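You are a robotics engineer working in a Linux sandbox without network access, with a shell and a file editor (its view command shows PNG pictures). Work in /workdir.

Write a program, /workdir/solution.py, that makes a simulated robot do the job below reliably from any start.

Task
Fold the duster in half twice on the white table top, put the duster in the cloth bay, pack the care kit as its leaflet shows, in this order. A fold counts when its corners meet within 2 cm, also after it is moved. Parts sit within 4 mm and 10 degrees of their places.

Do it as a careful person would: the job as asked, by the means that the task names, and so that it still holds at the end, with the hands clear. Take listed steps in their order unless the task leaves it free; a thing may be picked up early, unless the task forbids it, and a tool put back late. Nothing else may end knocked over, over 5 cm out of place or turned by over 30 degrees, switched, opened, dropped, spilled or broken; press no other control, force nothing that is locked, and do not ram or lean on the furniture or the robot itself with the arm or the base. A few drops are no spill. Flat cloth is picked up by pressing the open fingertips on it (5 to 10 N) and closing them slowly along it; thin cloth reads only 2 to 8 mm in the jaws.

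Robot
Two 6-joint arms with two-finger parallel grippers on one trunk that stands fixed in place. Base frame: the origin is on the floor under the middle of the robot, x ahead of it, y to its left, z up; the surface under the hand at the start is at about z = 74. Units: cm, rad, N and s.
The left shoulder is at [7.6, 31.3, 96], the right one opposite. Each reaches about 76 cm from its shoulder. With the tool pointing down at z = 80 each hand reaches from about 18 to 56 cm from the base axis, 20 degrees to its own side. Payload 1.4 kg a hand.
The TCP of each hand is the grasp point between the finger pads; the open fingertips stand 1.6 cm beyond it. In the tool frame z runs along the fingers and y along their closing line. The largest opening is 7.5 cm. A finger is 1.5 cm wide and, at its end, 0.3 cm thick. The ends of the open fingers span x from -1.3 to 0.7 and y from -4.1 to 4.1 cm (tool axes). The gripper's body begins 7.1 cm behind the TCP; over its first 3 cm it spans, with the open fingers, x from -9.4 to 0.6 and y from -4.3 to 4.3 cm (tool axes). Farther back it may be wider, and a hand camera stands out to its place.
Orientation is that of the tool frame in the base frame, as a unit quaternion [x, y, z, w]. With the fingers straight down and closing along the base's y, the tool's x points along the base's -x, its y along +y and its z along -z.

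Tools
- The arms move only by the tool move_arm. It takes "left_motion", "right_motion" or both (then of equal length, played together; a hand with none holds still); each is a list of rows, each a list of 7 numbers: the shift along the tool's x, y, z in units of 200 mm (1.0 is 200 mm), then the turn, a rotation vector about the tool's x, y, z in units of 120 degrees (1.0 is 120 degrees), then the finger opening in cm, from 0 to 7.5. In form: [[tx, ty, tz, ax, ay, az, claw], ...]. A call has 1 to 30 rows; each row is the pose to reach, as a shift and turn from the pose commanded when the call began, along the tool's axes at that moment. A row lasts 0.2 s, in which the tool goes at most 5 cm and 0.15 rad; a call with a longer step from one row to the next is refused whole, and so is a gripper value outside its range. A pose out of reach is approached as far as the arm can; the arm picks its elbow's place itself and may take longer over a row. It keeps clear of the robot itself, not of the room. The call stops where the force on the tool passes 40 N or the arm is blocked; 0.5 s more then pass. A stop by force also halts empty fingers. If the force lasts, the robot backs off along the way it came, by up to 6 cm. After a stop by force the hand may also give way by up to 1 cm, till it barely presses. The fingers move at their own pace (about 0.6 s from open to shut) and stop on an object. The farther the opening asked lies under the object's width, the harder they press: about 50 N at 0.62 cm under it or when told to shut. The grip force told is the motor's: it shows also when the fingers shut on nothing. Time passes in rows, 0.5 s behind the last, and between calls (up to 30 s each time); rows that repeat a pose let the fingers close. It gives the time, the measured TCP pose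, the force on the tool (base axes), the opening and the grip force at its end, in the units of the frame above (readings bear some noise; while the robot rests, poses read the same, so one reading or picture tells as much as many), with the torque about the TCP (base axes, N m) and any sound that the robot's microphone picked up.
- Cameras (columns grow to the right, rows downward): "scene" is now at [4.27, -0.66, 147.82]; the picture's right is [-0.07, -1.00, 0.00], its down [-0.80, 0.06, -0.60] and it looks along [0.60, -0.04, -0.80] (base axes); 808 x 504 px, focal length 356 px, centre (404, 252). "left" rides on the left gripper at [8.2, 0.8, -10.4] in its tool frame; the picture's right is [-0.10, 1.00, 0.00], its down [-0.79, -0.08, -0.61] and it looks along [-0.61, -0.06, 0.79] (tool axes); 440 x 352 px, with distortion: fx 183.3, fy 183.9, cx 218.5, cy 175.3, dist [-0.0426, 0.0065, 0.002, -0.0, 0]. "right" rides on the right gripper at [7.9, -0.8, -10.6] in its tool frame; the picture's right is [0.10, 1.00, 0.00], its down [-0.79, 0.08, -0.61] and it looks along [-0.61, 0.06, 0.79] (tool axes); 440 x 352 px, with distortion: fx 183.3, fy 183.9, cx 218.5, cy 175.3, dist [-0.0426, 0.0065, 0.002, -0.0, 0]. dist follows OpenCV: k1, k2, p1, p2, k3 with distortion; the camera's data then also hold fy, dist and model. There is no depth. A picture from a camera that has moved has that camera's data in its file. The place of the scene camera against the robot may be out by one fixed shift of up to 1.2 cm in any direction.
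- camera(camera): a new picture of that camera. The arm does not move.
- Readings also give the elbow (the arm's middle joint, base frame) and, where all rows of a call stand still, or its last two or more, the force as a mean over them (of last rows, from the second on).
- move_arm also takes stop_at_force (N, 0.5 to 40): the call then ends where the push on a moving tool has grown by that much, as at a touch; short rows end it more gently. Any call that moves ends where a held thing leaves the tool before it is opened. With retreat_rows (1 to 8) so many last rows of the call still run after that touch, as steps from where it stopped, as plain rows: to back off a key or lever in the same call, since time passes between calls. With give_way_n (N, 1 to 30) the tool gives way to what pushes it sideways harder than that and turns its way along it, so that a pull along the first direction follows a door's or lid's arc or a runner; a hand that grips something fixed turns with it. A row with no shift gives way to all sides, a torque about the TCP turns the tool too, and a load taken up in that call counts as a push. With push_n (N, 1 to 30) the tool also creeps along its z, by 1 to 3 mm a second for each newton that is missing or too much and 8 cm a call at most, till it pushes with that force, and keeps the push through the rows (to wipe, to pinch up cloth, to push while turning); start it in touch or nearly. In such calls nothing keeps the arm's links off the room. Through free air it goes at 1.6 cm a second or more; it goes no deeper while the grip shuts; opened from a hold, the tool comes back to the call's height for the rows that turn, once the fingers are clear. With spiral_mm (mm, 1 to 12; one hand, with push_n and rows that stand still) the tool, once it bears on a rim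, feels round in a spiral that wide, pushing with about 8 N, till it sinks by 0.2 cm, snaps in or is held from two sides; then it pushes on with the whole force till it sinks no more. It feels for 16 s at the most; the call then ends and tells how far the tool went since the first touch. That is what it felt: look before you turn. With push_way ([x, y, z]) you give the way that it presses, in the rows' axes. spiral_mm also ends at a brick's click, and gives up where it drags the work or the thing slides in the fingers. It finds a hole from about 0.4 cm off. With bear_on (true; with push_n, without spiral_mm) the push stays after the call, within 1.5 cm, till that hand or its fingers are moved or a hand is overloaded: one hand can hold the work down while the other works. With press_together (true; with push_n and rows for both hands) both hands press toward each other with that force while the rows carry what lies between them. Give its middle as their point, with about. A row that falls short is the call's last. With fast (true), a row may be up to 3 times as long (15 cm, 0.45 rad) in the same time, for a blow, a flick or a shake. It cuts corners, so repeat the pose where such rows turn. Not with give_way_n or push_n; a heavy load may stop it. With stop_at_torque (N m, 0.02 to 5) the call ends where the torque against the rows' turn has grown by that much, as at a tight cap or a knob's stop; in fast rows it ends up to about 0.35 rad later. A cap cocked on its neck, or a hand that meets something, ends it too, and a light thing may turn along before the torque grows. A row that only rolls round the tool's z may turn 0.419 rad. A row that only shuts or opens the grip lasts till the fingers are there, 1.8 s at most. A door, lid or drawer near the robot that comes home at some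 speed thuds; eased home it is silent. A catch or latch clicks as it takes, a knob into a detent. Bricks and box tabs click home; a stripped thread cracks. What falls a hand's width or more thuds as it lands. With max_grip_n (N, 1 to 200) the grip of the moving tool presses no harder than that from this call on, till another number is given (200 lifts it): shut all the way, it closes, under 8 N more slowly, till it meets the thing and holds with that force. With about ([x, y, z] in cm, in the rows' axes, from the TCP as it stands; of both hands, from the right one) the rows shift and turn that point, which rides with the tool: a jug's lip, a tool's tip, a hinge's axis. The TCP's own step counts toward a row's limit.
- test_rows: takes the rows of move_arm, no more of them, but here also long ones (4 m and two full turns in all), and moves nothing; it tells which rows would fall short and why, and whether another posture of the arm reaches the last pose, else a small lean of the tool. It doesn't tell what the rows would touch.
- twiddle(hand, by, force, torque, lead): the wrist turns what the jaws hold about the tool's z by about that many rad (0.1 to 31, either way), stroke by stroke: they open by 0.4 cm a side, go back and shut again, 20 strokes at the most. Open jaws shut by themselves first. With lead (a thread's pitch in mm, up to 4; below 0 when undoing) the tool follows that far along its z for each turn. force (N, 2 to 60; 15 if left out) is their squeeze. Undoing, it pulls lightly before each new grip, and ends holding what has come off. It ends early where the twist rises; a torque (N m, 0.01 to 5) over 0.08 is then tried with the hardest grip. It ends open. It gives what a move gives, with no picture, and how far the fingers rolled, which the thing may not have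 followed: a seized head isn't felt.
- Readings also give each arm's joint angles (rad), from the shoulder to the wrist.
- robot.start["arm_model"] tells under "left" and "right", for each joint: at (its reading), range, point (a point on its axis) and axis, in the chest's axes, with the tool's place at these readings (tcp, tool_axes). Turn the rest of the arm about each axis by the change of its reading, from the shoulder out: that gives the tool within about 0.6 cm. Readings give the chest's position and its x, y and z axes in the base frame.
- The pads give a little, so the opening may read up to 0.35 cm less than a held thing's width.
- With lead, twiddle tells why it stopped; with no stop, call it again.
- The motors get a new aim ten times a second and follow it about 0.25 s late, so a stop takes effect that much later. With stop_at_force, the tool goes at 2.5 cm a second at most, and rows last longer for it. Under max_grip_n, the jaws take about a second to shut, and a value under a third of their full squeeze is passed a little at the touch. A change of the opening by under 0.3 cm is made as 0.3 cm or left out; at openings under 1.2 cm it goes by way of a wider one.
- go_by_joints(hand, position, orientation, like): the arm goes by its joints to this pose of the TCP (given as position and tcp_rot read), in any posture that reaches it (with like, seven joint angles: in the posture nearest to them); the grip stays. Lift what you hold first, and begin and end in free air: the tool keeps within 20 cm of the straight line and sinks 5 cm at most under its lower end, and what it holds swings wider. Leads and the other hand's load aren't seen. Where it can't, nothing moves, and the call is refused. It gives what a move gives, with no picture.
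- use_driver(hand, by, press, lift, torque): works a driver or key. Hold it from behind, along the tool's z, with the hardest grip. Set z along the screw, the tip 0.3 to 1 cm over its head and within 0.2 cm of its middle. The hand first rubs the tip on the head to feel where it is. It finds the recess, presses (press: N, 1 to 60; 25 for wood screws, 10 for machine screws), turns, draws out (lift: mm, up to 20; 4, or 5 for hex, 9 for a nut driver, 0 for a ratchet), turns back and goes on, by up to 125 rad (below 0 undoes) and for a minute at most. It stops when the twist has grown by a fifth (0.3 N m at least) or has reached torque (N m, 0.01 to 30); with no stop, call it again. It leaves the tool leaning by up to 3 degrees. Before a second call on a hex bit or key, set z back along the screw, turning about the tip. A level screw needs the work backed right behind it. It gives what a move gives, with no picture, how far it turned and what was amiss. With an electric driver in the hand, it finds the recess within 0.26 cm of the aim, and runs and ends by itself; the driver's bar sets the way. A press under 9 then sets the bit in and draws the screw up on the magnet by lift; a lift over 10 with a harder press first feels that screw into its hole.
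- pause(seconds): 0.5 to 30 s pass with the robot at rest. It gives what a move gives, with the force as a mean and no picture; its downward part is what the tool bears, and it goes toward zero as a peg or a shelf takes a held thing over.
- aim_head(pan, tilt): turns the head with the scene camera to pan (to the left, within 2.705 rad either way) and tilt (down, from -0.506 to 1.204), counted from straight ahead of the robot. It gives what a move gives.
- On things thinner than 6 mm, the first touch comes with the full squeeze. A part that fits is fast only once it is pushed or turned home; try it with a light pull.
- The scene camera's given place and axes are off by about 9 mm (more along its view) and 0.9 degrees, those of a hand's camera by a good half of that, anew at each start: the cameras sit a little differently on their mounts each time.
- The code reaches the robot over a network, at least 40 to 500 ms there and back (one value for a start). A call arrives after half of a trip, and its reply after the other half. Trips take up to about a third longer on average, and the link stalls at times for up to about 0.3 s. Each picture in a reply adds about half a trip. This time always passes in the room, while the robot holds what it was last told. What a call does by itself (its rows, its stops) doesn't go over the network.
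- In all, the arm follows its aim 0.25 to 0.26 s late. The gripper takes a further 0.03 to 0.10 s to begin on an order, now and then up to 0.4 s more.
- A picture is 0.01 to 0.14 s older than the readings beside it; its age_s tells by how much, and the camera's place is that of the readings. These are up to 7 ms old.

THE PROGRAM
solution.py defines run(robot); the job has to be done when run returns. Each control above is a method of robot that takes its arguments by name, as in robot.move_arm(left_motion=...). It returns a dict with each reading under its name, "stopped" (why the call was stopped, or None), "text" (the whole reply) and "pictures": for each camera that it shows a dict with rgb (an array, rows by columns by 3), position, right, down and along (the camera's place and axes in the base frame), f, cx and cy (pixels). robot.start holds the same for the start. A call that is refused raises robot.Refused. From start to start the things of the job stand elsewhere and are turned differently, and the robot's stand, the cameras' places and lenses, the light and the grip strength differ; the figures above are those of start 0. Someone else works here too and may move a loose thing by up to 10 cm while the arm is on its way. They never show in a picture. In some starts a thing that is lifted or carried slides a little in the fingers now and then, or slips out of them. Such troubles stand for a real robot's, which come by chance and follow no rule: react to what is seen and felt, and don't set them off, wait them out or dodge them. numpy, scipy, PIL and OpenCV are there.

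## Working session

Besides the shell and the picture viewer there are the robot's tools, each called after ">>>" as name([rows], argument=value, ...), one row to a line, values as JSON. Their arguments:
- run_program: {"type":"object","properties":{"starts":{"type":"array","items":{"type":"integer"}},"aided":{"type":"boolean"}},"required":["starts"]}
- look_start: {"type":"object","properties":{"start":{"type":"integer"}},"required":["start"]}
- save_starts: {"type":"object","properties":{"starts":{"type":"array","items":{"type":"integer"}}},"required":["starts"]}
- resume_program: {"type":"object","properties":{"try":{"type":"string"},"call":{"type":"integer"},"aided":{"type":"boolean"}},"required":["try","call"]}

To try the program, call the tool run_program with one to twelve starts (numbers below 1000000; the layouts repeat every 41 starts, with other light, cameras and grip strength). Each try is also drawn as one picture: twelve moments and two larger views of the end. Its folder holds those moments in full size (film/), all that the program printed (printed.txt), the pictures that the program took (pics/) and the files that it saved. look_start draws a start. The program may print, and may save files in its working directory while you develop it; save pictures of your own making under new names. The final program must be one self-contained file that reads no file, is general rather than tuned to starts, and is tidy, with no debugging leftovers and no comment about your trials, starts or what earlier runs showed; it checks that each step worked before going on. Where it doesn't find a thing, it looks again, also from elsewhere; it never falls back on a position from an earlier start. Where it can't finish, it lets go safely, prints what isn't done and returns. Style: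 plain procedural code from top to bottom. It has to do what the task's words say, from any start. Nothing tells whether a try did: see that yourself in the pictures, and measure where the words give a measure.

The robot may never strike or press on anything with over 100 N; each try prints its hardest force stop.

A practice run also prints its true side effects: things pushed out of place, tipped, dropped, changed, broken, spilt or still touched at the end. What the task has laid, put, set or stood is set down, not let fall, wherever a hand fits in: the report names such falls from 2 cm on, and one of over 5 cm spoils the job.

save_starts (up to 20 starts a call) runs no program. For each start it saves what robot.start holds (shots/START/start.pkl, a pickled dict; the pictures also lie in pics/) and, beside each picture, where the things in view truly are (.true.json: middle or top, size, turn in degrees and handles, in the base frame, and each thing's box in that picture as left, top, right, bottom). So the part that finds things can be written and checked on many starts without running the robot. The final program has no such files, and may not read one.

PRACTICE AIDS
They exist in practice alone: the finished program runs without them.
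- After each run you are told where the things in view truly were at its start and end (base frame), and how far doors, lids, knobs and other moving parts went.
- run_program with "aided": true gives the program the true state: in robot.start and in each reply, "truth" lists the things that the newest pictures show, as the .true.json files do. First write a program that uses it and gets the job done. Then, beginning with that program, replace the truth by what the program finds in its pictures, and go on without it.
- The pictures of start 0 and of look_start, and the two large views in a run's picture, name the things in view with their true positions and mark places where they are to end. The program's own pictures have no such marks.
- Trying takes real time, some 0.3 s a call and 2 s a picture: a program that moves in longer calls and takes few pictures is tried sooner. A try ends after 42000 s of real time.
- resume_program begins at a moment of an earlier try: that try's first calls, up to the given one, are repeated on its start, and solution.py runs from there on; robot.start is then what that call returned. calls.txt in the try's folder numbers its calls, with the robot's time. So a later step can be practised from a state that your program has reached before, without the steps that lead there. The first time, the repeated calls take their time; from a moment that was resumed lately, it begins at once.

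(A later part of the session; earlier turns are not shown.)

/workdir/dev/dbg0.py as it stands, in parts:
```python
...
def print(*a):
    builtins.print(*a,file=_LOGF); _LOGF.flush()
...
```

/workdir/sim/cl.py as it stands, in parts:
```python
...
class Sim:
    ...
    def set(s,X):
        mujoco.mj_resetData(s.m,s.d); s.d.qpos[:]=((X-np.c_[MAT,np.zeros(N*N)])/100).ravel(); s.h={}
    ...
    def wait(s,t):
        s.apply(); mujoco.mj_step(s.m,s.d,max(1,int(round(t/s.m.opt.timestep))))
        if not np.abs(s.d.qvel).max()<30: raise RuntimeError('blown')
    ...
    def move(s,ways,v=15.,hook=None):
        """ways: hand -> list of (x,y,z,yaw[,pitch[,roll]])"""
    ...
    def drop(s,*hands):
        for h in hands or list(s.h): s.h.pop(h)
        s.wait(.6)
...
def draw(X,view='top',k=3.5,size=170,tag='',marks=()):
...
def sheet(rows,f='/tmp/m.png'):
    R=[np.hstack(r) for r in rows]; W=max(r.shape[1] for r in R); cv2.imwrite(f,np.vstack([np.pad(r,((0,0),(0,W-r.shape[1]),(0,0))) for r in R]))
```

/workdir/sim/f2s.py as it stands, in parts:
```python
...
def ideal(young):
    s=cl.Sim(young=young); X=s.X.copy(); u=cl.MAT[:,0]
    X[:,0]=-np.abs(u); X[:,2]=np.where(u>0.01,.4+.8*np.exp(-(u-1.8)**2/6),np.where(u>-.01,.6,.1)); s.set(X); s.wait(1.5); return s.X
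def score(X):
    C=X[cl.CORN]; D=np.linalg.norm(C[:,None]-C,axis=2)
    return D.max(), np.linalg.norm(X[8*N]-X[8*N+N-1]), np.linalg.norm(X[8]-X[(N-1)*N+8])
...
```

```bash
cd /workdir/dev && cat sel.py vv.py b.sh | head -80; ls ../runs/165_start19 | head -100 | tr '\n' ' '; cat dbg2.py dbg3.py | head -120
```

```text
"""sel.py regex size run_dir...: montage of the debug pictures whose names match; one row per run."""
import sys,glob,cv2,numpy as np,os,re
rx,H=re.compile(sys.argv[1]),int(sys.argv[2]); rows=[]
for a in sys.argv[3:]:
    d,*r=a.split(':'); lo,hi=map(int,r) if r else (0,999)
    for dd in sorted(glob.glob('/workdir/runs/'+d)):
        cur=[]
        for f in sorted(glob.glob(dd+'/s[0-9]*.png')):
            b=os.path.basename(f)
            if not (lo<=int(b[1:4])<=hi and rx.search(b)): continue
            im=cv2.imread(f)
            if im.shape[:2]==(352,440) and not os.environ.get('FULL'): im=im[70:330,80:360]
            im=cv2.resize(im,(im.shape[1]*H//im.shape[0],H),interpolation=cv2.INTER_AREA)
            cv2.putText(im,('' if cur else dd.split('start')[-1]+': ')+b[1:-4].lstrip('0'),(2,12),0,0.42,(0,0,255),1)
            if cur and sum(c.shape[1] for c in cur)+im.shape[1]>int(os.environ.get('W',2000)): rows.append(np.hstack(cur)); cur=[]
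            cur.append(im)
        if cur: rows.append(np.hstack(cur))
W=max(r.shape[1] for r in rows)
cv2.imwrite('/tmp/m.png',np.vstack([np.pad(r,((0,0),(0,W-r.shape[1]),(0,0))) for r in rows]))
"""vv.py glob k: enhanced crops of view pickles"""
import sys,glob,pickle,cv2,numpy as np
fs=sorted(sum((glob.glob('/workdir/runs/'+g) for g in sys.argv[3:]),[])); k=float(sys.argv[1]); n=int(sys.argv[2]); ims=[]
for f in fs:
    d=pickle.load(open(f,'rb')); im=d['view']['rgb'][::-1,::-1,::-1][60:320,70:370]
    im=cv2.resize(im,None,fx=k,fy=k,interpolation=cv2.INTER_CUBIC).copy()
    t=''
    if d['truth']:
        C=np.array(d['truth'][0]); D=np.sort(np.linalg.norm(C[:,None]-C,axis=2).ravel()); t='%.1f %.1f'%(D[7],D[-1])
    cv2.putText(im,f.split('runs/')[1][:-4].replace('start','')+' '+t,(2,14),0,0.5,(255,0,0),1); ims.append(im)
while len(ims)%n: ims.append(ims[0]*0)
cv2.imwrite('/tmp/m.png',np.vstack([np.hstack(ims[i:i+n]) for i in range(0,len(ims),n)]))
#!/bin/bash
# b.sh regex_for_log regex_for_pics height runs...
cd /workdir/dev; date; L=$1; P=$2; H=$3; shift 3
for r in "$@"; do for d in ../runs/$r*; do echo == $d; grep -E "$L" $d/log.txt | cut -c1-230; grep -A12 Traceback $d/printed.txt | tail -4; done; done
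W=1900 python3 sel.py "$P" $H $(for r in "$@"; do echo "$r*"; done)
calls.txt film film.png log.txt o012.pkl o015.pkl o018.pkl o020.pkl o023.pkl o031.pkl o051.pkl o052.pkl o062.pkl o063.pkl o066.pkl o069.pkl o072.pkl o074.pkl o079.pkl o081.pkl o084.pkl o092.pkl o102.pkl pics printed.txt s001_T.png s002_bottle_look.png s003_bottle_look.png s004_black_look.png s005_black_look.png s006_white_look.png s007_white_look.png s008_brown_look.png s009_brown_look.png s010_pot_look.png s011_pot_look.png s012_Tloop.png s013_Ttrail.png s014_Ttail.png s015_Tloop.png s016_Tturn.png s017_right_corner.png s018_Tloop.png s019_Tturn.png s020_Tloop.png s021_Tturn.png s022_left_corner.png s023_Tloop.png s024_Tedge.png s025_left_corner.png s026_right_corner.png s027_left_corner.png s028_right_corner.png s029_left_corner.png s030_right_corner.png s031_Tloop.png s032_Tedge.png s033_left_corner.png s034_right_corner.png s035_left_corner.png s036_right_corner.png s037_left_corner.png s038_right_corner.png s039_down.png s040_down.png s041_laidleft.png s042_laidright.png s043_left_corner.png s044_right_corner.png s045_left_corner.png s047_chk1left.png s048_right_corner.png s050_chk1right.png s051_Tloop.png s052_Tloop.png s053_right_corner.png s054_left_corner.png s056_drawn.png s057_tentcrease.png s059_tentraised.png s060_tentRraised.png s061_tentshut.png s062_Tloop.png s063_Tloop.png s064_Tturn.png s065_right_corner.png s066_Tloop.png s067_Tturn.png s068_right_corner.png s069_Tloop.png s070_Tturn.png s071_right_corner.png s072_Tloop.png s073_Tends.png s074_Tloop.png s075_Tturn.png s076_left_corner.png s077_left_corner.png s078_left_corner.png s079_Tloop.png 

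import pickle, builtins
_LOGF=open('log.txt','w')
def print(*a):
    builtins.print('%6.1f'%S.get('last',{}).get('time',0),*a,file=_LOGF); _LOGF.flush()
np.set_printoptions(suppress=True,precision=2,linewidth=200)
d=math.radians
_N=[0]
TN={'pot':'touch up pot','tin':'green beeswax tin','bottle':'worktop oil bottle','cork':'cork block',**{c:c+' filler stick' for c in ("black", "brown", "yellow", "white")}}
def tr():
    t=S.get('truth',{}).get('duster')
    return t and (t['own_corners'],t['lies_open'],t['top_z'])
def keep(cam,tag,pts=(),shapes=(),k=1):
    _N[0]+=1
    im=cv2.resize(cam['rgb'][:,:,::-1],None,fx=k,fy=k,interpolation=cv2.INTER_CUBIC).copy()
    for p in pts:
        u=(project(cam,p)+.5)*k-.5; cv2.drawMarker(im,(int(round(u[0])),int(round(u[1]))),(255,0,0),cv2.MARKER_CROSS,9,1)
    for sh,pose in shapes:
        _,px,_,ok=edges_seen(sh,cam,pose[0][None],pose[1])
        for u in (px[ok]+.5)*k-.5: cv2.circle(im,(int(round(u[0])),int(round(u[1]))),0,(255,255,0),-1)
    cv2.imwrite(f's{_N[0]:03d}_{tag}.png',im if cam['name']=='scene' else im[::-1,::-1])
def snap(name='scene',tag=''):
    c=picture(name); keep(c,name+tag); print('snap',_N[0],name,tag,tr()); return c
def st(h,tag=''):
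    l=S['last']; print(tag,h,'p',S['pose'][h][0],'aim',S['aim'][h][0],'F',l[h+'_ft_force'],'T',l[h+'_wrist_torque'],'gap',l[h+'_finger_gap'],l[h+'_gripper_force'],l['stopped'])
def top(tag='',cam=None,pts=(),k=7,c=None):
    cam=cam or picture('scene'); _N[0]+=1
    c=c if c is not None else S['zone']['middle']
    x1,y1=c[0]+25,c[1]+25
    X,Y=np.meshgrid(x1-np.arange(50*k)/k,y1-np.arange(50*k)/k,indexing='ij')
    im=sample(cam['rgb'],project(cam,np.stack([X,Y,0*X+74.2],-1)))[:,:,::-1].copy()
    t=S['truth'].get('duster')
    if t:
        for i,q in enumerate(t['own_corners']): cv2.putText(im,str(i),(int((y1-q[1])*k)-4,int((x1-q[0])*k)+4),0,0.5,(255,0,0),1)
    for q in pts: cv2.drawMarker(im,(int((y1-q[1])*k),int((x1-q[0])*k)),(0,160,0),cv2.MARKER_CROSS,9,1)
    cv2.imwrite(f's{_N[0]:03d}_{tag}.png',im)
    print('top',_N[0],tag,tr())
    return cam
def dist():
    if not tr(): return
    C=np.array(tr()[0]); print('   dist',[round(norm(C[i]-C[j]),1) for i,j in((0,1),(1,2),(2,3),(3,0),(0,2),(1,3))])
def dump(tag):
    pickle.dump({k:v for k,v in S.items() if k not in('robot','last')},open(f'state_{tag}.pkl','wb'))

def top(tag='',cam=None,outline=None,k=6,c=None,pts=()):
    cam=cam or picture('scene'); _N[0]+=1
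    c=c if c is not None else S['zone']+[14,0]
    x1,y1=c[0]+24,c[1]+25
    X,Y=np.meshgrid(x1-np.arange(48*k)/k,y1-np.arange(50*k)/k,indexing='ij')
    im=sample(cam['rgb'],project(cam,np.stack([X,Y,0*X+74.2],-1)))[:,:,::-1].copy()
    px=lambda q:(int((y1-q[1])*k),int((x1-q[0])*k))
    t=S['truth'].get('duster'); off=gauge()
    if t:
        for i,q in enumerate(t['own_corners']):
            u=px(np.array(q[:2])+off); cv2.putText(im,str(i),(u[0]-4,u[1]+4),0,0.45,(255,0,0),1)
    if outline is not None:
        for q in corners_of(outline):
            if q['flaw']<1.5: cv2.line(im,px(q['tip']-q['inward']*2.5),px(q['tip']-q['inward']*1),(0,160,0) if q['flaw']<1 else (0,0,255),2)
    for q in pts: cv2.drawMarker(im,px(q),(0,160,0),cv2.MARKER_CROSS,9,1)
    cv2.imwrite(f's{_N[0]:03d}_T{tag}.png',im)
    print('top',_N[0],tag,tr(),'area',outline is not None and round(area_of(outline)), dists())
    return cam
def gauge():
    t=S['truth'].get('care kit caddy')
    if t and 'gauge' not in S: S['gauge']=S['caddy'][0][:2]-t['centre'][:2]
    return S.get('gauge',np.zeros(2))
def dists():
    if not tr(): return
    C=np.array(tr()[0]); return [round(norm(C[i]-C[j]),1) for i,j in((0,1),(1,2),(2,3),(3,0),(0,2),(1,3))]
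def near_corner(p):
    if not tr(): return
    E=np.array(tr()[0])[:,:2]+gauge()-p; i=int(np.linalg.norm(E,axis=1).argmin()); return i,E[i].round(1)
def resume(robot,run,tag):
    begin(robot); keepers={k:S[k] for k in('robot','last')}
    S.update(pickle.load(open(f'/workdir/runs/{run}/state_{tag}.pkl','rb'))); S.update(keepers); note(robot.start)
def mark(tag):
    note(S['robot'].pause(seconds=0.5)); dump(tag); print('MARK',tag)
def watch(hand, tag):
    keep(look(hand), hand + '_' + tag.replace(' ', '')); print(tag, tr(), dists(), gap(hand), 'tip', tip_of(hand))
def pairs(ahead):
    if not tr(): return
    C=np.array(tr()[0]); A=np.array([[*ahead,0],[*left_of(ahead),0],[0,0,1]]); m=C.mean(0); m[2]=74
    return 'in frame', ((C-m)@A.T).round(1).tolist()
def variant():
    import os
    for k in range(1000):
        try: os.mkdir(f'/tmp/variant/{k}'); return k
        except FileExistsError: pass
def set_layers(outline):
    if not tr(): return
    C=np.array(tr()[0]); o=np.argsort(C[:,0]); far,near=list(o[2:]),list(o[:2])
    mate={f:next((n for n in near if (n-f)%2),near[0]) for f in far}
    far.sort(key=lambda f:C[f,2]+C[mate[f],2])
    S['layers']=[far[0],far[1],mate[far[1]],mate[far[0]]]
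def layers(ahead):
    if not tr() or 'layers' not in S: return
    S['truth']={t['name']:t for t in S['last'].get('truth',[])} if S['last'].get('truth') and 0 else S['truth']
    C=np.array(tr()[0])[S['layers']]; A=np.array([[*ahead,0],[*left_of(ahead),0],[0,0,1]])
    return ' '.join('(%.1f %.1f %.1f)'%tuple(v) for v in ((C-C[0])@A.T)[1:])+' max %.1f'%max(dists())
def sample_view(view,tag,ahead):
    _N[0]+=1
    pickle.dump(dict(view={k:view.get(k) for k in('pose','f','c','dist','rgb','name','gap','tool')},truth=tr(),gauge=gauge(),
        S={k:v for k,v in S.items() if k in('fix','own gripper','caddy','table','parts','layers','open corner','zone','far','pose','felt table')}),open(f'v{_N[0]:03d}_{tag}.pkl','wb'))
    keep(view,tag); print(tag.upper(),layers(ahead))
def strip_err(ahead):
    if not tr(): return
    C=np.array(tr()[0]); A=np.array([[*ahead,0],[*left_of(ahead),0],[0,0,1]]); Q=(C-C.mean(0))@A.T
    o=np.argsort(-Q[:,1]); out=[]
    for pair in (o[:2],o[2:]):
        b,t=sorted(pair,key=lambda i:C[i,2]); out.append('(%.1f %.1f %.1f)'%tuple(Q[t]-Q[b]))
    return ' '.join(out)
def side_view(hand,corner,ahead,yaw,pitch,tag):
    S['grip'][hand]=OPEN
    R=tool(yaw,pitch); cam=R@np.array([8.0,0,-12.1])
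    ok=travel({hand:[holding(hand,corner+heading(yaw)*(1.5),2.6,R)]})
    view=look(hand); S['far']=(corner,ahead); sample_view(view,tag,ahead)
def samples1(end,ahead):
    S.pop('layers',None); S['ahead']=ahead
    watch('left','released'); watch('right','released'); print('FOLDED',strip_err(ahead))
```

```bash
cd /workdir/dev && W=1900 python3 sel.py 'drawn|tent|released|chk2' 215 165_start1 165_start3 165_start7 165_start15 165_start19 165_start25
```

```text
(no output)
```

View /tmp/m.png

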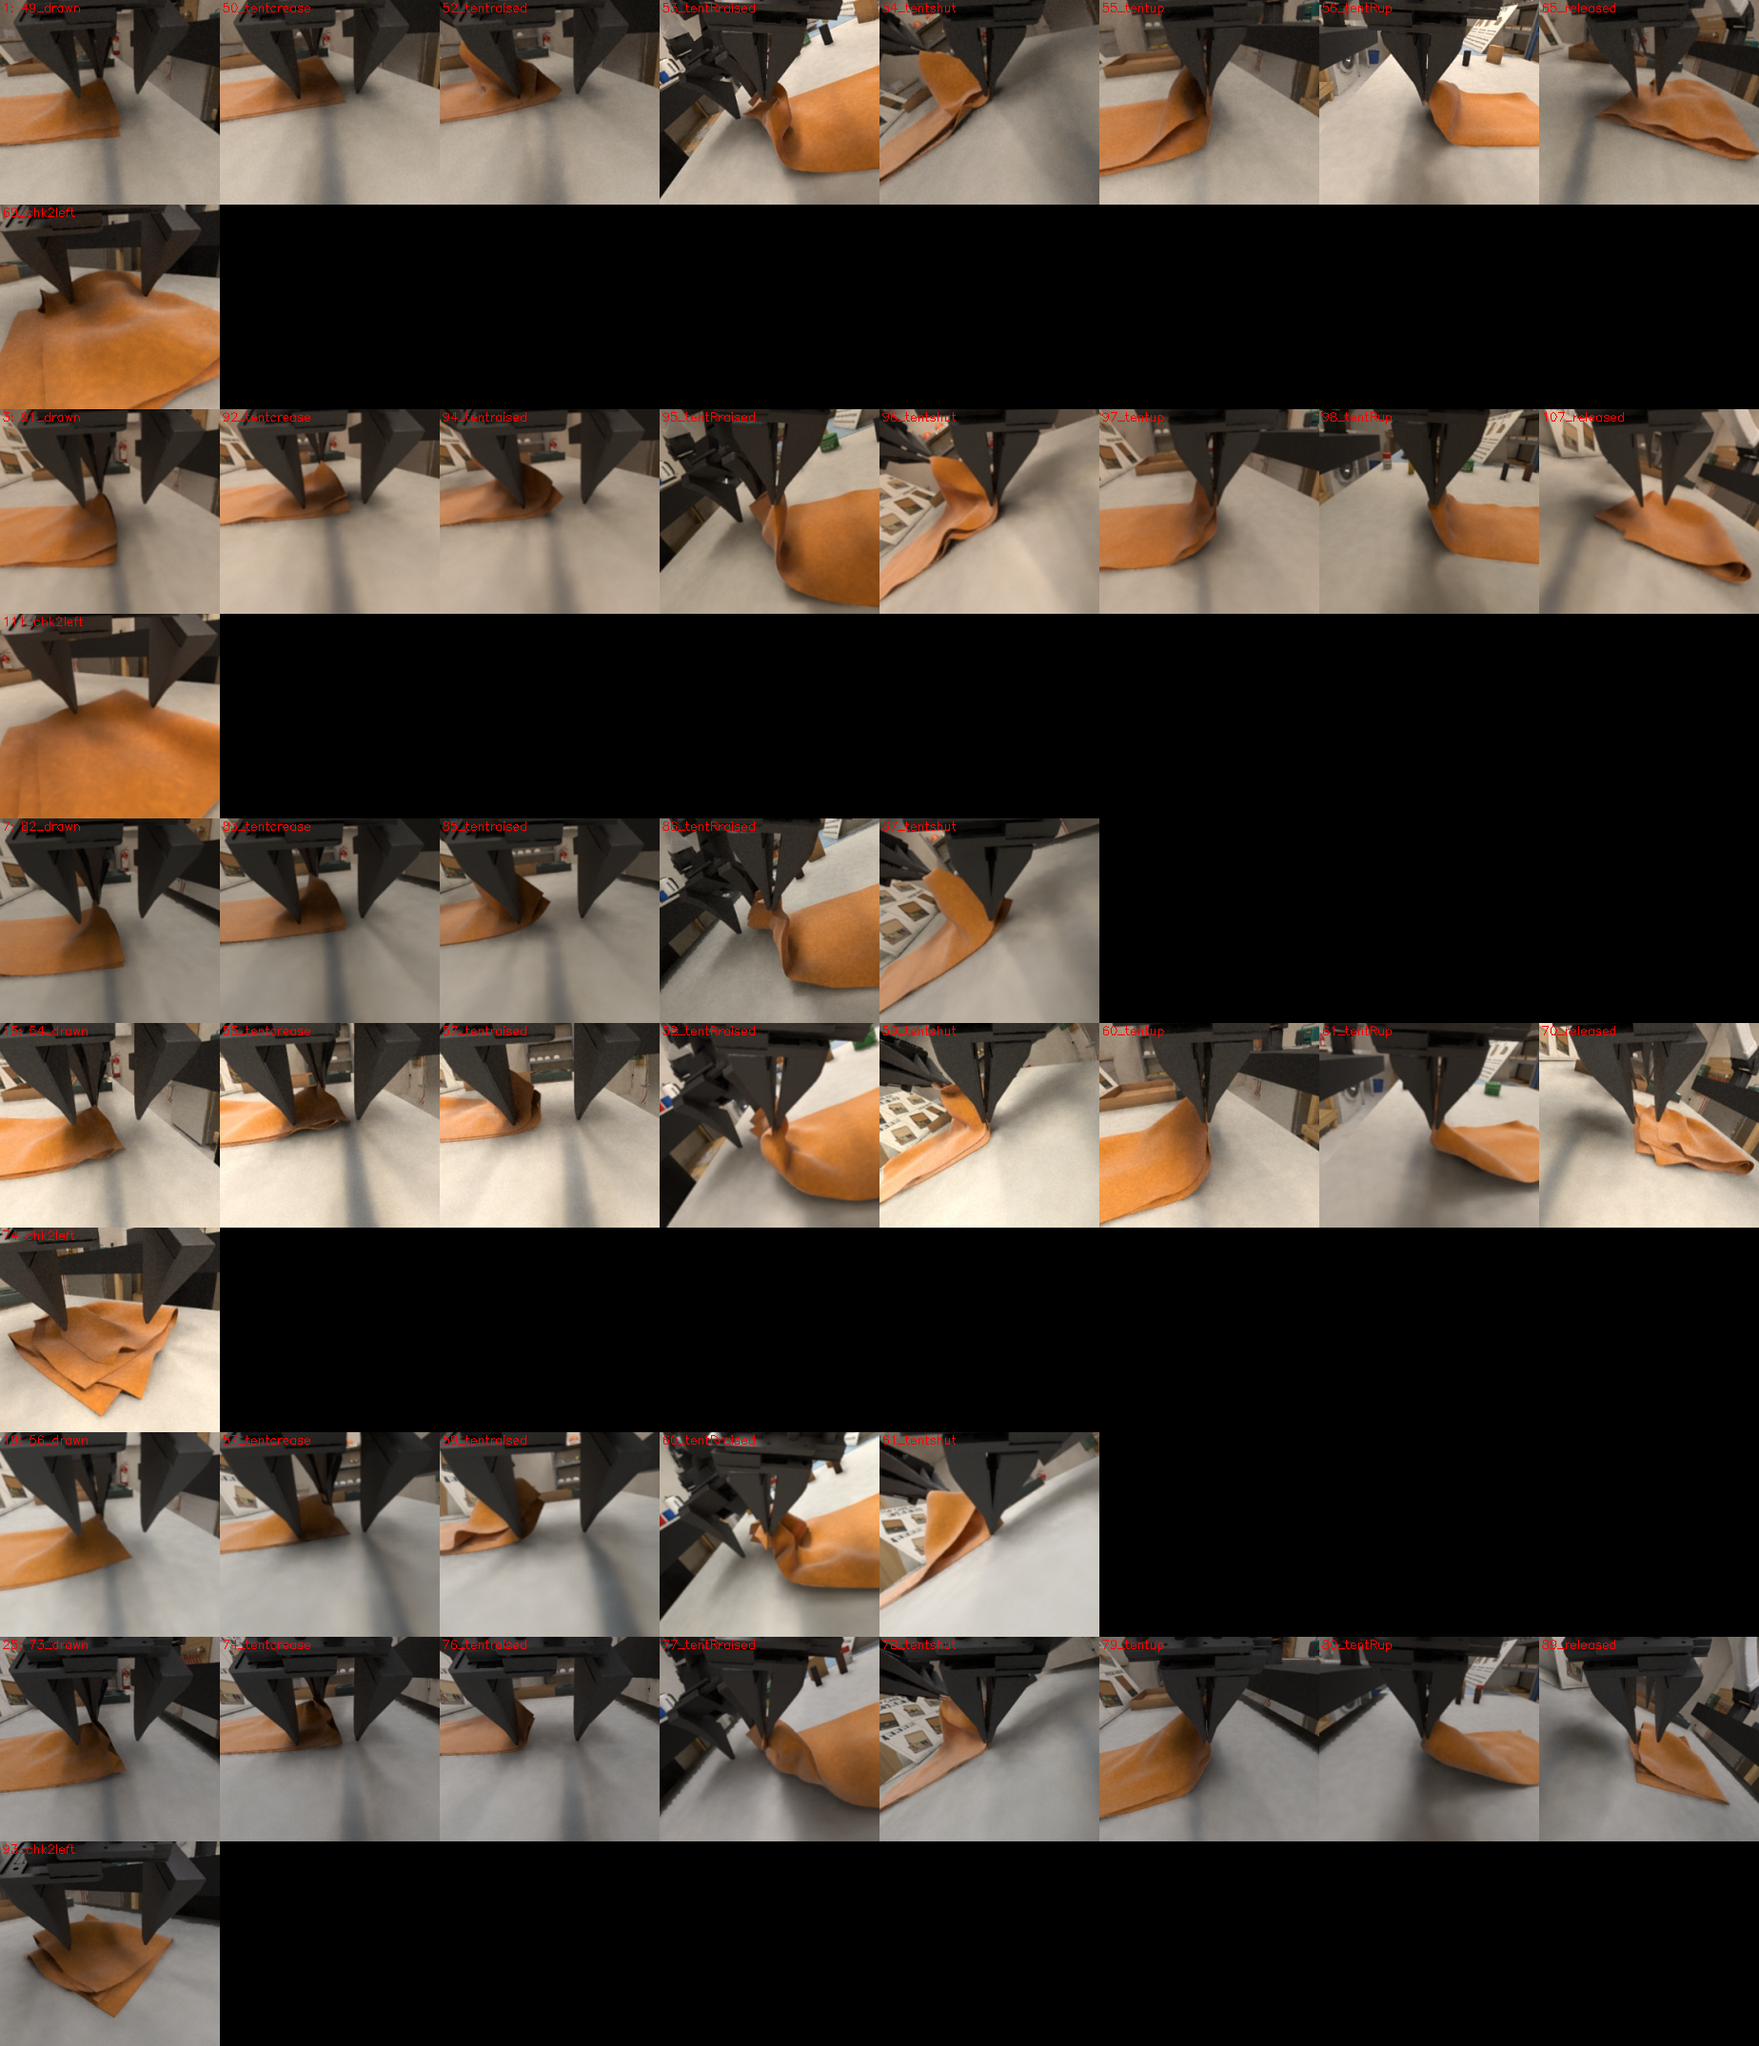

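```bash
cd /workdir/sim && cat f2s.py speed.py; cd ../dev; cat n9.py | head -90
```

```text
import cl, numpy as np, pickle, os, sys, math
from multiprocessing import Pool
N=cl.N
def half(young,seed=0):
    s=cl.Sim(young=young); L=cl.L
    # edge x=+L/2 is folded back to x=-L/2, crease stays far
    s.grip('l',(L/2-1.4,L/2-2.6),math.pi/2,5.2); s.grip('r',(L/2-1.4,-L/2+2.6),math.pi/2,5.2)
    way=[(L/2-3,4),(L/2-8,10),(0,12),(-L/2+9,7),(-L/2+5,3),(-L/2+3.2,1.)]
    s.move({h:[(x,sg*(L/2-2.6),z,math.pi/2) for x,z in way] for h,sg in(('l',1),('r',-1))}); s.drop(); s.wait(1)
    return s.X
def ideal(young):
    s=cl.Sim(young=young); X=s.X.copy(); u=cl.MAT[:,0]
    X[:,0]=-np.abs(u); X[:,2]=np.where(u>0.01,.4+.8*np.exp(-(u-1.8)**2/6),np.where(u>-.01,.6,.1)); s.set(X); s.wait(1.5); return s.X
def score(X):
    C=X[cl.CORN]; D=np.linalg.norm(C[:,None]-C,axis=2)
    return D.max(), np.linalg.norm(X[8*N]-X[8*N+N-1]), np.linalg.norm(X[8]-X[(N-1)*N+8])
def job(a):
    young,inset,kind=a; X=ideal(young); s=cl.Sim(young=young); s.set(X); s.wait(.1); pics=[]
    sh=lambda t='':pics.append(cl.draw(s.X,k=4,size=140,tag=t))
    x=X[0,0]+inset; y0=X[:,1].max()
    s.grip('a',(x,y0-1.4),0,5.2,all_layers=True)
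    tgt=lambda: s.X[[0,(N-1)*N],:2].mean(0)
    if kind=='arc': way=[(y0-3,4),(y0-7,9),(0,12),(-5,9)]
    if kind=='low': way=[(y0-3,3),(y0-8,5),(0,6),(-5,5)]
    if kind=='high': way=[(y0-3,5),(y0-6,12),(2,17),(-3,12),(-6,9)]
    if kind=='vhigh': way=[(y0-3,5),(y0-6,12),(0,23),(-2,17),(-2,12),(-4,9)]
    s.move({'a':[(x,y,z,0) for y,z in way]},hook=lambda:sh())
    for r,z in [(4,5.5),(1.5,2.8),(0,1.3)]:
        t=tgt(); s.move({'a':[(t[0]+inset,t[1]+3.6+r,z,0)]},8)
    sh('down'); s.drop(); s.wait(.6); sc=score(s.X); sh('%.1f %.1f %.1f'%sc); pics[0]=cl.draw(X,k=4,size=140,tag=f'{young:.0e} {inset} {kind}')
    return pics[:1]+pics[-5:]
if __name__=='__main__':
    args=[(y,i,k) for k in('low','arc','high','vhigh') for i in(3,5,7) for y in(6e4,1.6e5)]
    with Pool(2) as P: out=P.map(job,args)
    cl.sheet([out[i]+out[i+1] for i in range(0,len(out),2)])
import mujoco, numpy as np, time, sys
def xml(n=17, dt=0.004, young=2e4, selfc='auto', it=50, solver='CG', r=0.001, tc=0.01, imp="0.9 0.95 0.001", integ='implicitfast', damp=1e-4):
    return f'''<mujoco><option timestep="{dt}" integrator="{integ}" solver="{solver}" iterations="{it}" tolerance="1e-7" jacobian="sparse"/>
<size memory="200M"/>
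<worldbody><geom type="plane" size="2 2 .1" friction="0.4"/>
<flexcomp name="c" type="grid" count="{n} {n} 1" spacing="{0.285/(n-1)} {0.285/(n-1)} 0.01" pos="0 0 0.15" euler="70 20 10" radius="{r}" dim="2" mass="0.02">
<edge equality="true" solref="{2*dt} 1" solimp="0.95 0.99 0.001"/>
<elasticity young="{young}" poisson="0" thickness="0.001" elastic2d="bend"/>
<contact selfcollide="{selfc}" internal="false" condim="3" friction="0.4" solref="{tc} 1" solimp="{imp}"/>
</flexcomp></worldbody></mujoco>''', damp
for kw in (dict(), dict(integ='Euler'), dict(r=0.002), dict(solver='Newton',it=10), dict(dt=0.002,tc=0.005), dict(damp=4e-4)):
    x,damp=xml(**kw); m=mujoco.MjModel.from_xml_string(x); m.dof_damping[:]=damp; d=mujoco.MjData(m)
    t=time.time(); mx=0
    for k in range(int(1.2/m.opt.timestep)):
        mujoco.mj_step(m,d); mx=max(mx,d.ncon)
        if time.time()-t>15 or np.abs(d.qvel).max()>30: break
    print(kw,'x real %.2f'%((time.time()-t)/d.time),'ncon',mx,'z',d.flexvert_xpos[:,2].max().round(3),d.time,np.abs(d.qvel).max().round(2),flush=True)
def run(robot):
    global DEPTH
    v = variant() % 4; print('variant', v)
    resume(robot, '082_start7', 'half34'); S['share'] = 0
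    outline = see_cloth('loop'); note_duster(outline)
    middle, angle, length, width = rectangle_of(outline)
    U = heading(angle); V = left_of(U); O = middle - V * width / 2
    S['frame'] = (O, U); set_layers(U); print(O, U)
    K = {'tip': O - U * length / 2, 'inward': unit(U + V)}
    inset, high, tilts, DEPTH = [(1.8, 7, (0, 0, 0.2, 0.3, 0.4), 2.4), (3.0, 7, (0, 0, 0.2, 0.3, 0.4), 2.4), (2.4, 6, (0, 0.2, 0.4, 0.55, 0.7), 2.4), (2.4, 8, (0, 0, 0, 0.1, 0.3), 2.4)][v]
    hold = corner_hold('right', K, -1, 0.15, inset, False)
    hold = take_up({'right': hold}, DEPTH + OUTSIDE, layers=2)['right']
    watch('right', 'got')
    U = unit(truly(0) - truly(3)); V = left_of(U); O = truly(0) - 14.4 * U - 14.4 * V; S['frame'] = (O, U); state('GOT')
    def pose(u, v_, z, trail, yaw=0.0):
        return holding('right', O + U * u + V * v_, z, rot([0, 0, yaw]) @ rot(at(V * trail, 0)) @ tool(angle_of(V), 0.15))
    def go(*a):
        carry_cloth({'right': [pose(*a)]}, 1.2)
    for k, ((u, z), t) in enumerate(zip([(-9, 0.75 * high), (-3, high), (3, high), (8, 0.75 * high), (12, 2.6)], tilts)):
        go(u, inset, z, t)
        if k: watch('right', 'a%d' % k); state('A%d' % k)
    O = truly(0) - 14.4 * U - 14.4 * V; S['frame'] = (O, U)
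    go(13.2, inset, 1.2, 0.9); go(13.2, inset, 1.2, 0.9)
    watch('right', 'down'); top('down'); state('DOWN')
    slip_off(U, 'right')
    end_view('side')
    withdraw(); top('end')
```

```bash
cd /workdir/sim && cat > g1.py <<'E'
import cl, numpy as np, math, sys, time
from multiprocessing import Pool
from f2s import ideal, score
N=cl.N; L=cl.L; H=cl.H
def flat_grip(s,hand,cols,depth=2.6):
    X=s.X; ids=np.array([i*N+j for c in cols for i in (c,N-1-c) for j in (N-2,N-1)])
    p=np.array([X[ids,0].mean(),X[ids,1].max()-depth,.25])
    s.h[hand]=dict(ids=ids,p=p,a=np.zeros(3),loc=X[ids]-p); return p
WAYS={'low':[(0.5,1.2,40),(3,4,70),(8,6,100),(14,6.5,120),(19,5,127)],
 'mid':[(0.5,1.2,40),(2,5,60),(6,9,80),(12,10,100),(18,7.5,120)],
 'high':[(0.5,1.2,40),(2,6,60),(6,11,70),(11,14,85),(15,11,100),(19,7,120)]}
def job(a):
    young,cols,kind=a; X=ideal(young); s=cl.Sim(young=young,mu=1.0,mut=0.7); s.set(X); s.wait(.1); pics=[]
    sh=lambda t='',v='top':pics.append(cl.draw(s.X,v,k=4.5,size=140,tag=t))
    p=flat_grip(s,'a',cols); inset=p[0]-X[N-1,0]
    tgt=lambda: s.X[[0,(N-1)*N],:2].mean(0)
    s.move({'a':[(p[0],p[1]-g,z,0,0,math.radians(f)) for g,z,f in WAYS[kind]]},10,hook=lambda:sh())
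    sh('','front')
    for r,z in [(3,3.5),(0.8,1.9),(0,1.3)]:
        t=tgt(); s.move({'a':[(t[0]+inset,t[1]+2.9+r,z,0,0,math.radians(135))]},6)
    sh('down'); s.drop(); s.wait(.3); sc=score(s.X); sh('%.1f %.1f %.1f'%sc); pics[-6]=cv(pics[-6],f'{young:.0e} {cols} {kind}')
    return pics[-6:]
def cv(im,t):
    import cv2; cv2.putText(im,t,(2,11),0,.38,(0,0,200),1); return im
if __name__=='__main__':
    t=time.time()
    args=[(y,c,k) for k in WAYS for c in((1,2),(2,3),(3,4)) for y in(6e4,1.6e5)]
    with Pool(2) as P: out=P.map(job,args)
    cl.sheet([out[i]+out[i+1] for i in range(0,len(out),2)]); print(time.time()-t)
E
python3 g1.py
```

```text
102.93960762023926
```

View /tmp/m.png

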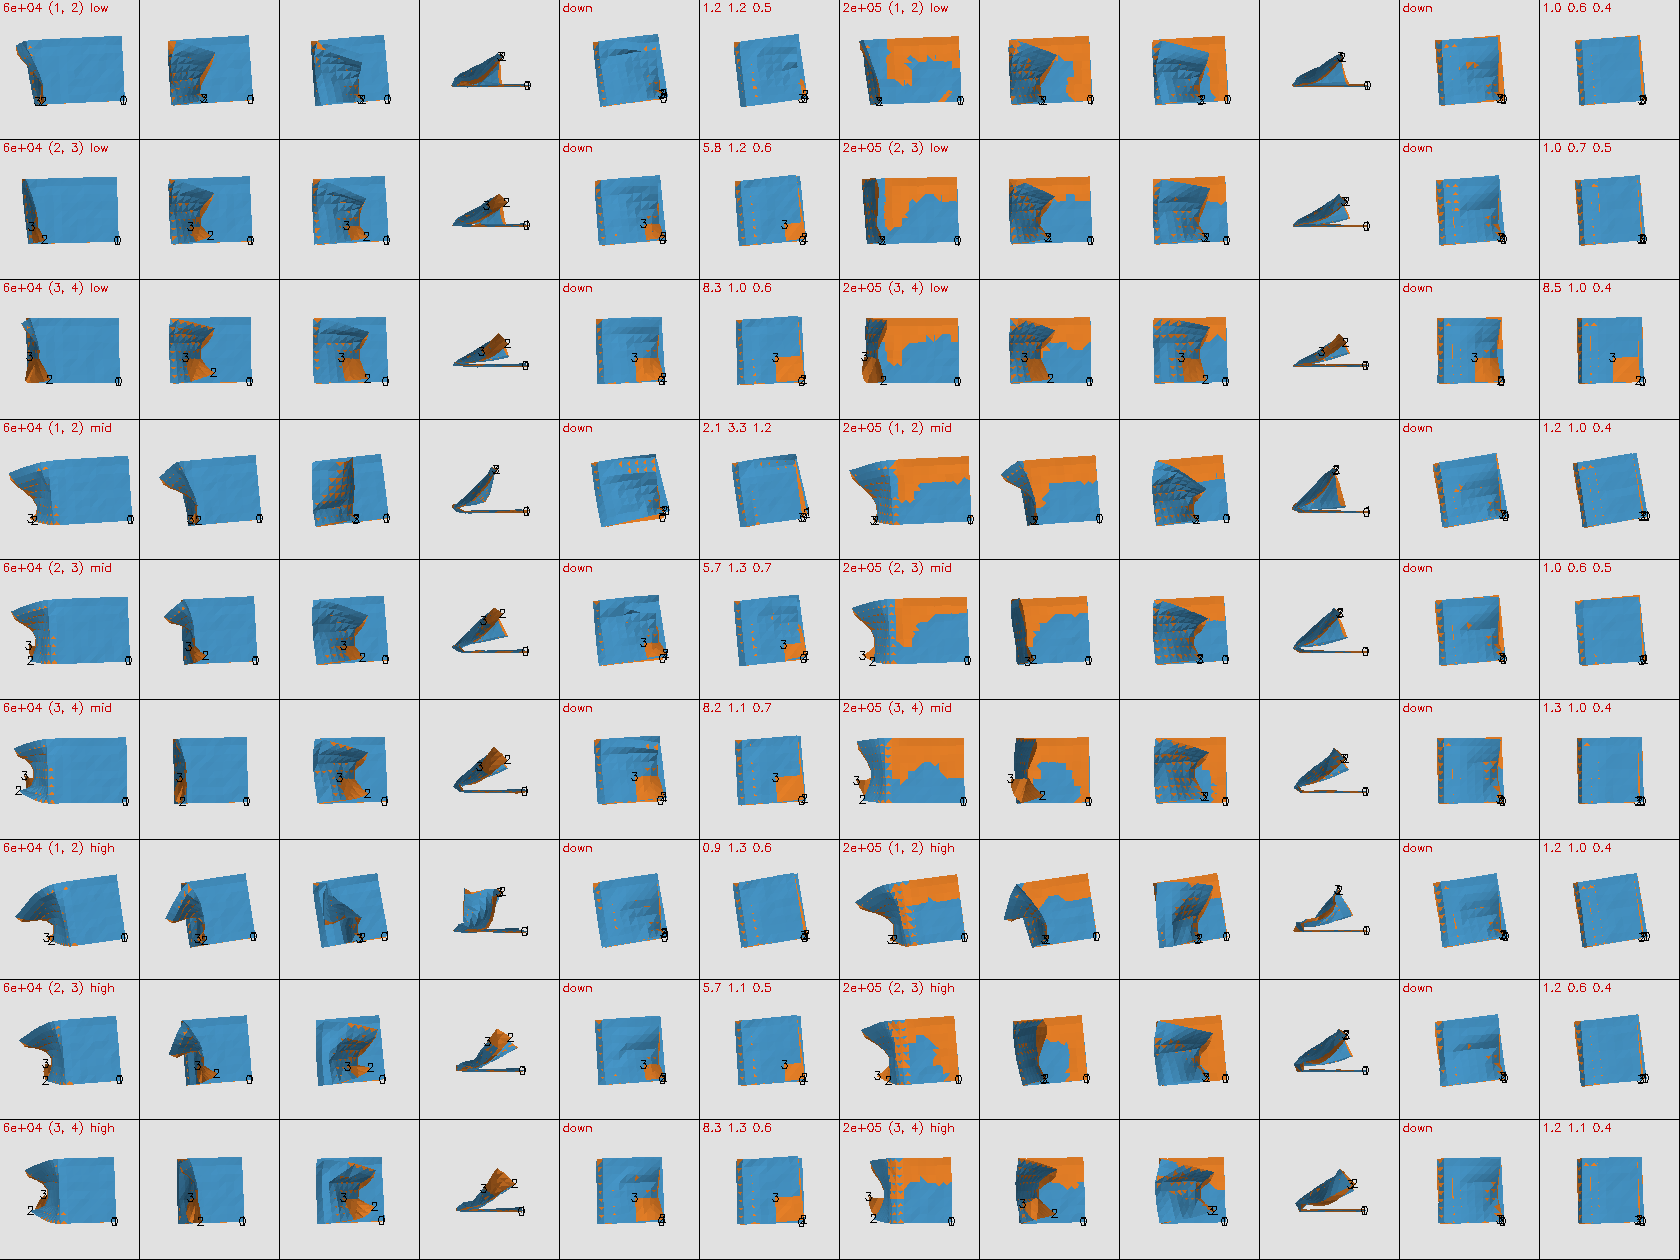

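```bash
cd /workdir/sim && cat > g2.py <<'E'
import cl, numpy as np, math, sys, time
from multiprocessing import Pool
from f2s import ideal, score
from g1 import cv
N=cl.N; L=cl.L; H=cl.H
np.set_printoptions(precision=1,suppress=True,linewidth=200)
def crease_grip(s,hand,rows):
    X=s.X; ids=np.array([i*N+j for i in (7,8,9) for j in rows])
    p=np.array([-2.3,X[ids,1].mean(),.2])
    s.h[hand]=dict(ids=ids,p=p,a=np.zeros(3),loc=X[ids]-p); s.move({hand:[(p[0],p[1],.5,0,1.5,0)]},10); return p
def job(a):
    young,(din,fw,z,pitch,yaw,roll)=a; X=ideal(young); s=cl.Sim(young=young,mu=1.0,mut=0.7); s.set(X); s.wait(.1); pics=[]
    sh=lambda t='',v='top':pics.append(cl.draw(s.X,v,k=4.5,size=150,tag=t))
    p=crease_grip(s,'k',(N-2,N-3))
    way=[(p[0]-din*f*f,p[1]-fw*f*f,.5+(z-.5)*f,yaw*f,1.5+(pitch-1.5)*f,roll*f) for f in (.4,.7,1)]
    s.move({'k':way},8); s.wait(.2); sh(f'{young:.0e} {a[1]}'); 
    Y=s.X.copy(); Z=Y.copy(); Z[:,1]*=-1; pics.append(cl.draw(Z,'side',k=8,size=150))
    bot=Y[[i*N+N-1 for i in range(6)]]-X[N-1]
    txt=f'{young:.0e} {a[1]} hem x {bot[:,0]} y {bot[[0,3],1]} z {bot[:,2]} far {(Y-X)[0,:2]}'
    s.move({'k':way[1::-1]+[(p[0],p[1],.5,0,1.5,0),(p[0],p[1],.3,0,.6,0)]},8); s.drop(); sh('back'); Y=s.X
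    return pics,txt+f' back {(Y-X)[N-1,:2]} pair {(Y[N*N-1]-Y[N-1])[:2]} {(Y[(N-1)*N]-Y[0])[:2]}'
if __name__=='__main__':
    t=time.time()
    args=[(y,k) for k in((1.5,1,6,1.5,0,0),(3,1.5,8,1.5,0,0),(4,2,10,1.5,0,0),(2.5,4,7,1.5,0,0),(3,1.5,8,1.0,0,0),(4,5,8,1.5,-.4,0)) for y in(6e4,1.6e5,4e5)]
    with Pool(2) as P: out=P.map(job,args)
    for o in out: print(o[1])
    cl.sheet([out[i][0]+out[i+1][0]+out[i+2][0] for i in range(0,len(out),3)]); print(time.time()-t)
E
python3 g2.py
```

```text
6e+04 (1.5, 1, 6, 1.5, 0, 0) hem x [1.4 3.1 4.8 6.5 8.  9.3] y [ 0.6 -0.1] z [0.  0.  0.5 1.2 2.2 3.4] far [0.3 0.5] back [0.1 0.1] pair [-0.  -0.1] [ 0.  -0.1]
2e+05 (1.5, 1, 6, 1.5, 0, 0) hem x [1.4 3.1 4.9 6.5 7.9 9.3] y [0.6 0.1] z [0.  0.1 0.5 1.3 2.3 3.5] far [0.3 0.4] back [0.1 0.1] pair [-0.  -0.1] [ 0.  -0.1]
4e+05 (1.5, 1, 6, 1.5, 0, 0) hem x [1.3 3.  4.8 6.4 7.8 9.1] y [ 0.4 -0. ] z [0.  0.  0.5 1.2 2.3 3.5] far [0.2 0.3] back [ 0.1 -0.1] pair [-0.1 -0.1] [-0.  -0.1]
6e+04 (3, 1.5, 8, 1.5, 0, 0) hem x [1.8 3.5 5.  6.3 7.6 8.7] y [ 0.8 -0.2] z [0.  0.6 1.5 2.6 3.9 5.2] far [0.5 0.6] back [-0.   0.3] pair [-0.  -0.1] [ 0.  -0.1]
2e+05 (3, 1.5, 8, 1.5, 0, 0) hem x [1.9 3.6 5.2 6.5 7.7 8.6] y [ 0.8 -0.1] z [0.  0.5 1.3 2.4 3.8 5.3] far [0.5 0.5] back [0.1 0.1] pair [-0.1 -0.1] [ 0.  -0.2]
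4e+05 (3, 1.5, 8, 1.5, 0, 0) hem x [1.6 3.3 4.8 6.2 7.4 8.4] y [ 0.5 -0.2] z [0.  0.6 1.4 2.5 3.9 5.3] far [0.4 0.4] back [ 0.1 -0.1] pair [-0.1 -0.1] [ 0.  -0.1]
6e+04 (4, 2, 10, 1.5, 0, 0) hem x [4.6 5.9 7.  7.8 8.5 9. ] y [ 0.6 -1.3] z [0.  0.9 2.1 3.7 5.3 6.9] far [0.6 1.1] back [3.8 1.5] pair [-2.9 -0.5] [ 0.1 -0.3]
2e+05 (4, 2, 10, 1.5, 0, 0) hem x [4.1 5.4 6.5 7.5 8.2 8.7] y [ 0.9 -0.8] z [0.  1.1 2.4 3.8 5.4 7.1] far [0.8 1. ] back [-0.3  0.7] pair [-0.  -0.1] [-0.  -0.1]
4e+05 (4, 2, 10, 1.5, 0, 0) hem x [3.4 4.7 5.9 6.9 7.7 8.4] y [ 0.5 -0.9] z [0.  1.1 2.4 3.8 5.4 7. ] far [0.7 0.8] back [0.1 0.1] pair [-0.  -0.1] [ 0.  -0.1]
6e+04 (2.5, 4, 7, 1.5, 0, 0) hem x [ 3.5  5.1  6.4  7.8  9.  10.1] y [-0.1 -1.7] z [0.  0.4 1.4 2.6 3.6 4.7] far [-0.  0.] back [ 0.1 -0. ] pair [-0.  -0.1] [ 0.  -0.1]
2e+05 (2.5, 4, 7, 1.5, 0, 0) hem x [ 3.1  4.7  6.2  7.5  8.8 10.1] y [-0.1 -2. ] z [0.  0.4 1.2 2.3 3.2 4.3] far [ 0.  -0.1] back [0.1 0. ] pair [-0.1 -0.1] [ 0.  -0.1]
4e+05 (2.5, 4, 7, 1.5, 0, 0) hem x [2.8 4.2 5.8 7.2 8.6 9.8] y [-0.3 -1.8] z [0.  0.9 1.7 2.6 3.6 4.7] far [-0.1 -0.2] back [ 0.  -0.1] pair [-0.  -0.1] [ 0.  -0.1]
6e+04 (3, 1.5, 8, 1.0, 0, 0) hem x [1.9 3.6 5.1 6.4 7.7 8.9] y [ 0.8 -0.2] z [0.  0.5 1.4 2.6 3.7 5. ] far [0.4 0.7] back [0.  0.2] pair [-0.  -0.1] [ 0.  -0.1]
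2e+05 (3, 1.5, 8, 1.0, 0, 0) hem x [1.8 3.5 5.1 6.5 7.7 8.7] y [ 0.8 -0.1] z [0.1 0.5 1.3 2.4 3.7 5.1] far [0.5 0.5] back [0.1 0.1] pair [-0.1 -0.1] [ 0.  -0.2]
4e+05 (3, 1.5, 8, 1.0, 0, 0) hem x [1.3 3.  4.6 5.9 7.  8.1] y [ 0.5 -0.1] z [0.  0.5 1.4 2.6 3.9 5.4] far [0.4 0.4] back [ 0.  -0.1] pair [-0.  -0.1] [ 0.  -0.1]
6e+04 (4, 5, 8, 1.5, -0.4, 0) hem x [3.5 3.7 4.3 5.5 6.8 8. ] y [-0.8 -2.1] z [0.  1.8 3.4 4.5 5.2 5.8] far [ 0.1 -0. ] back [0.1 0. ] pair [-0.  -0.1] [ 0.  -0.1]
2e+05 (4, 5, 8, 1.5, -0.4, 0) hem x [2.1 3.2 4.4 5.6 6.9 8. ] y [-0.2 -2. ] z [0.5 1.9 3.  4.1 5.  5.8] far [ 0.2 -0.2] back [0.1 0. ] pair [-0.1 -0.1] [-0.  -0.1]
4e+05 (4, 5, 8, 1.5, -0.4, 0) hem x [1.1 2.6 3.9 4.9 5.8 6.9] y [-0.5 -2. ] z [1.1 1.9 3.  4.4 5.7 6.8] far [ 0.  -0.4] back [ 0.  -0.2] pair [-0. -0.] [ 0.  -0.1]
111.56589150428772
```

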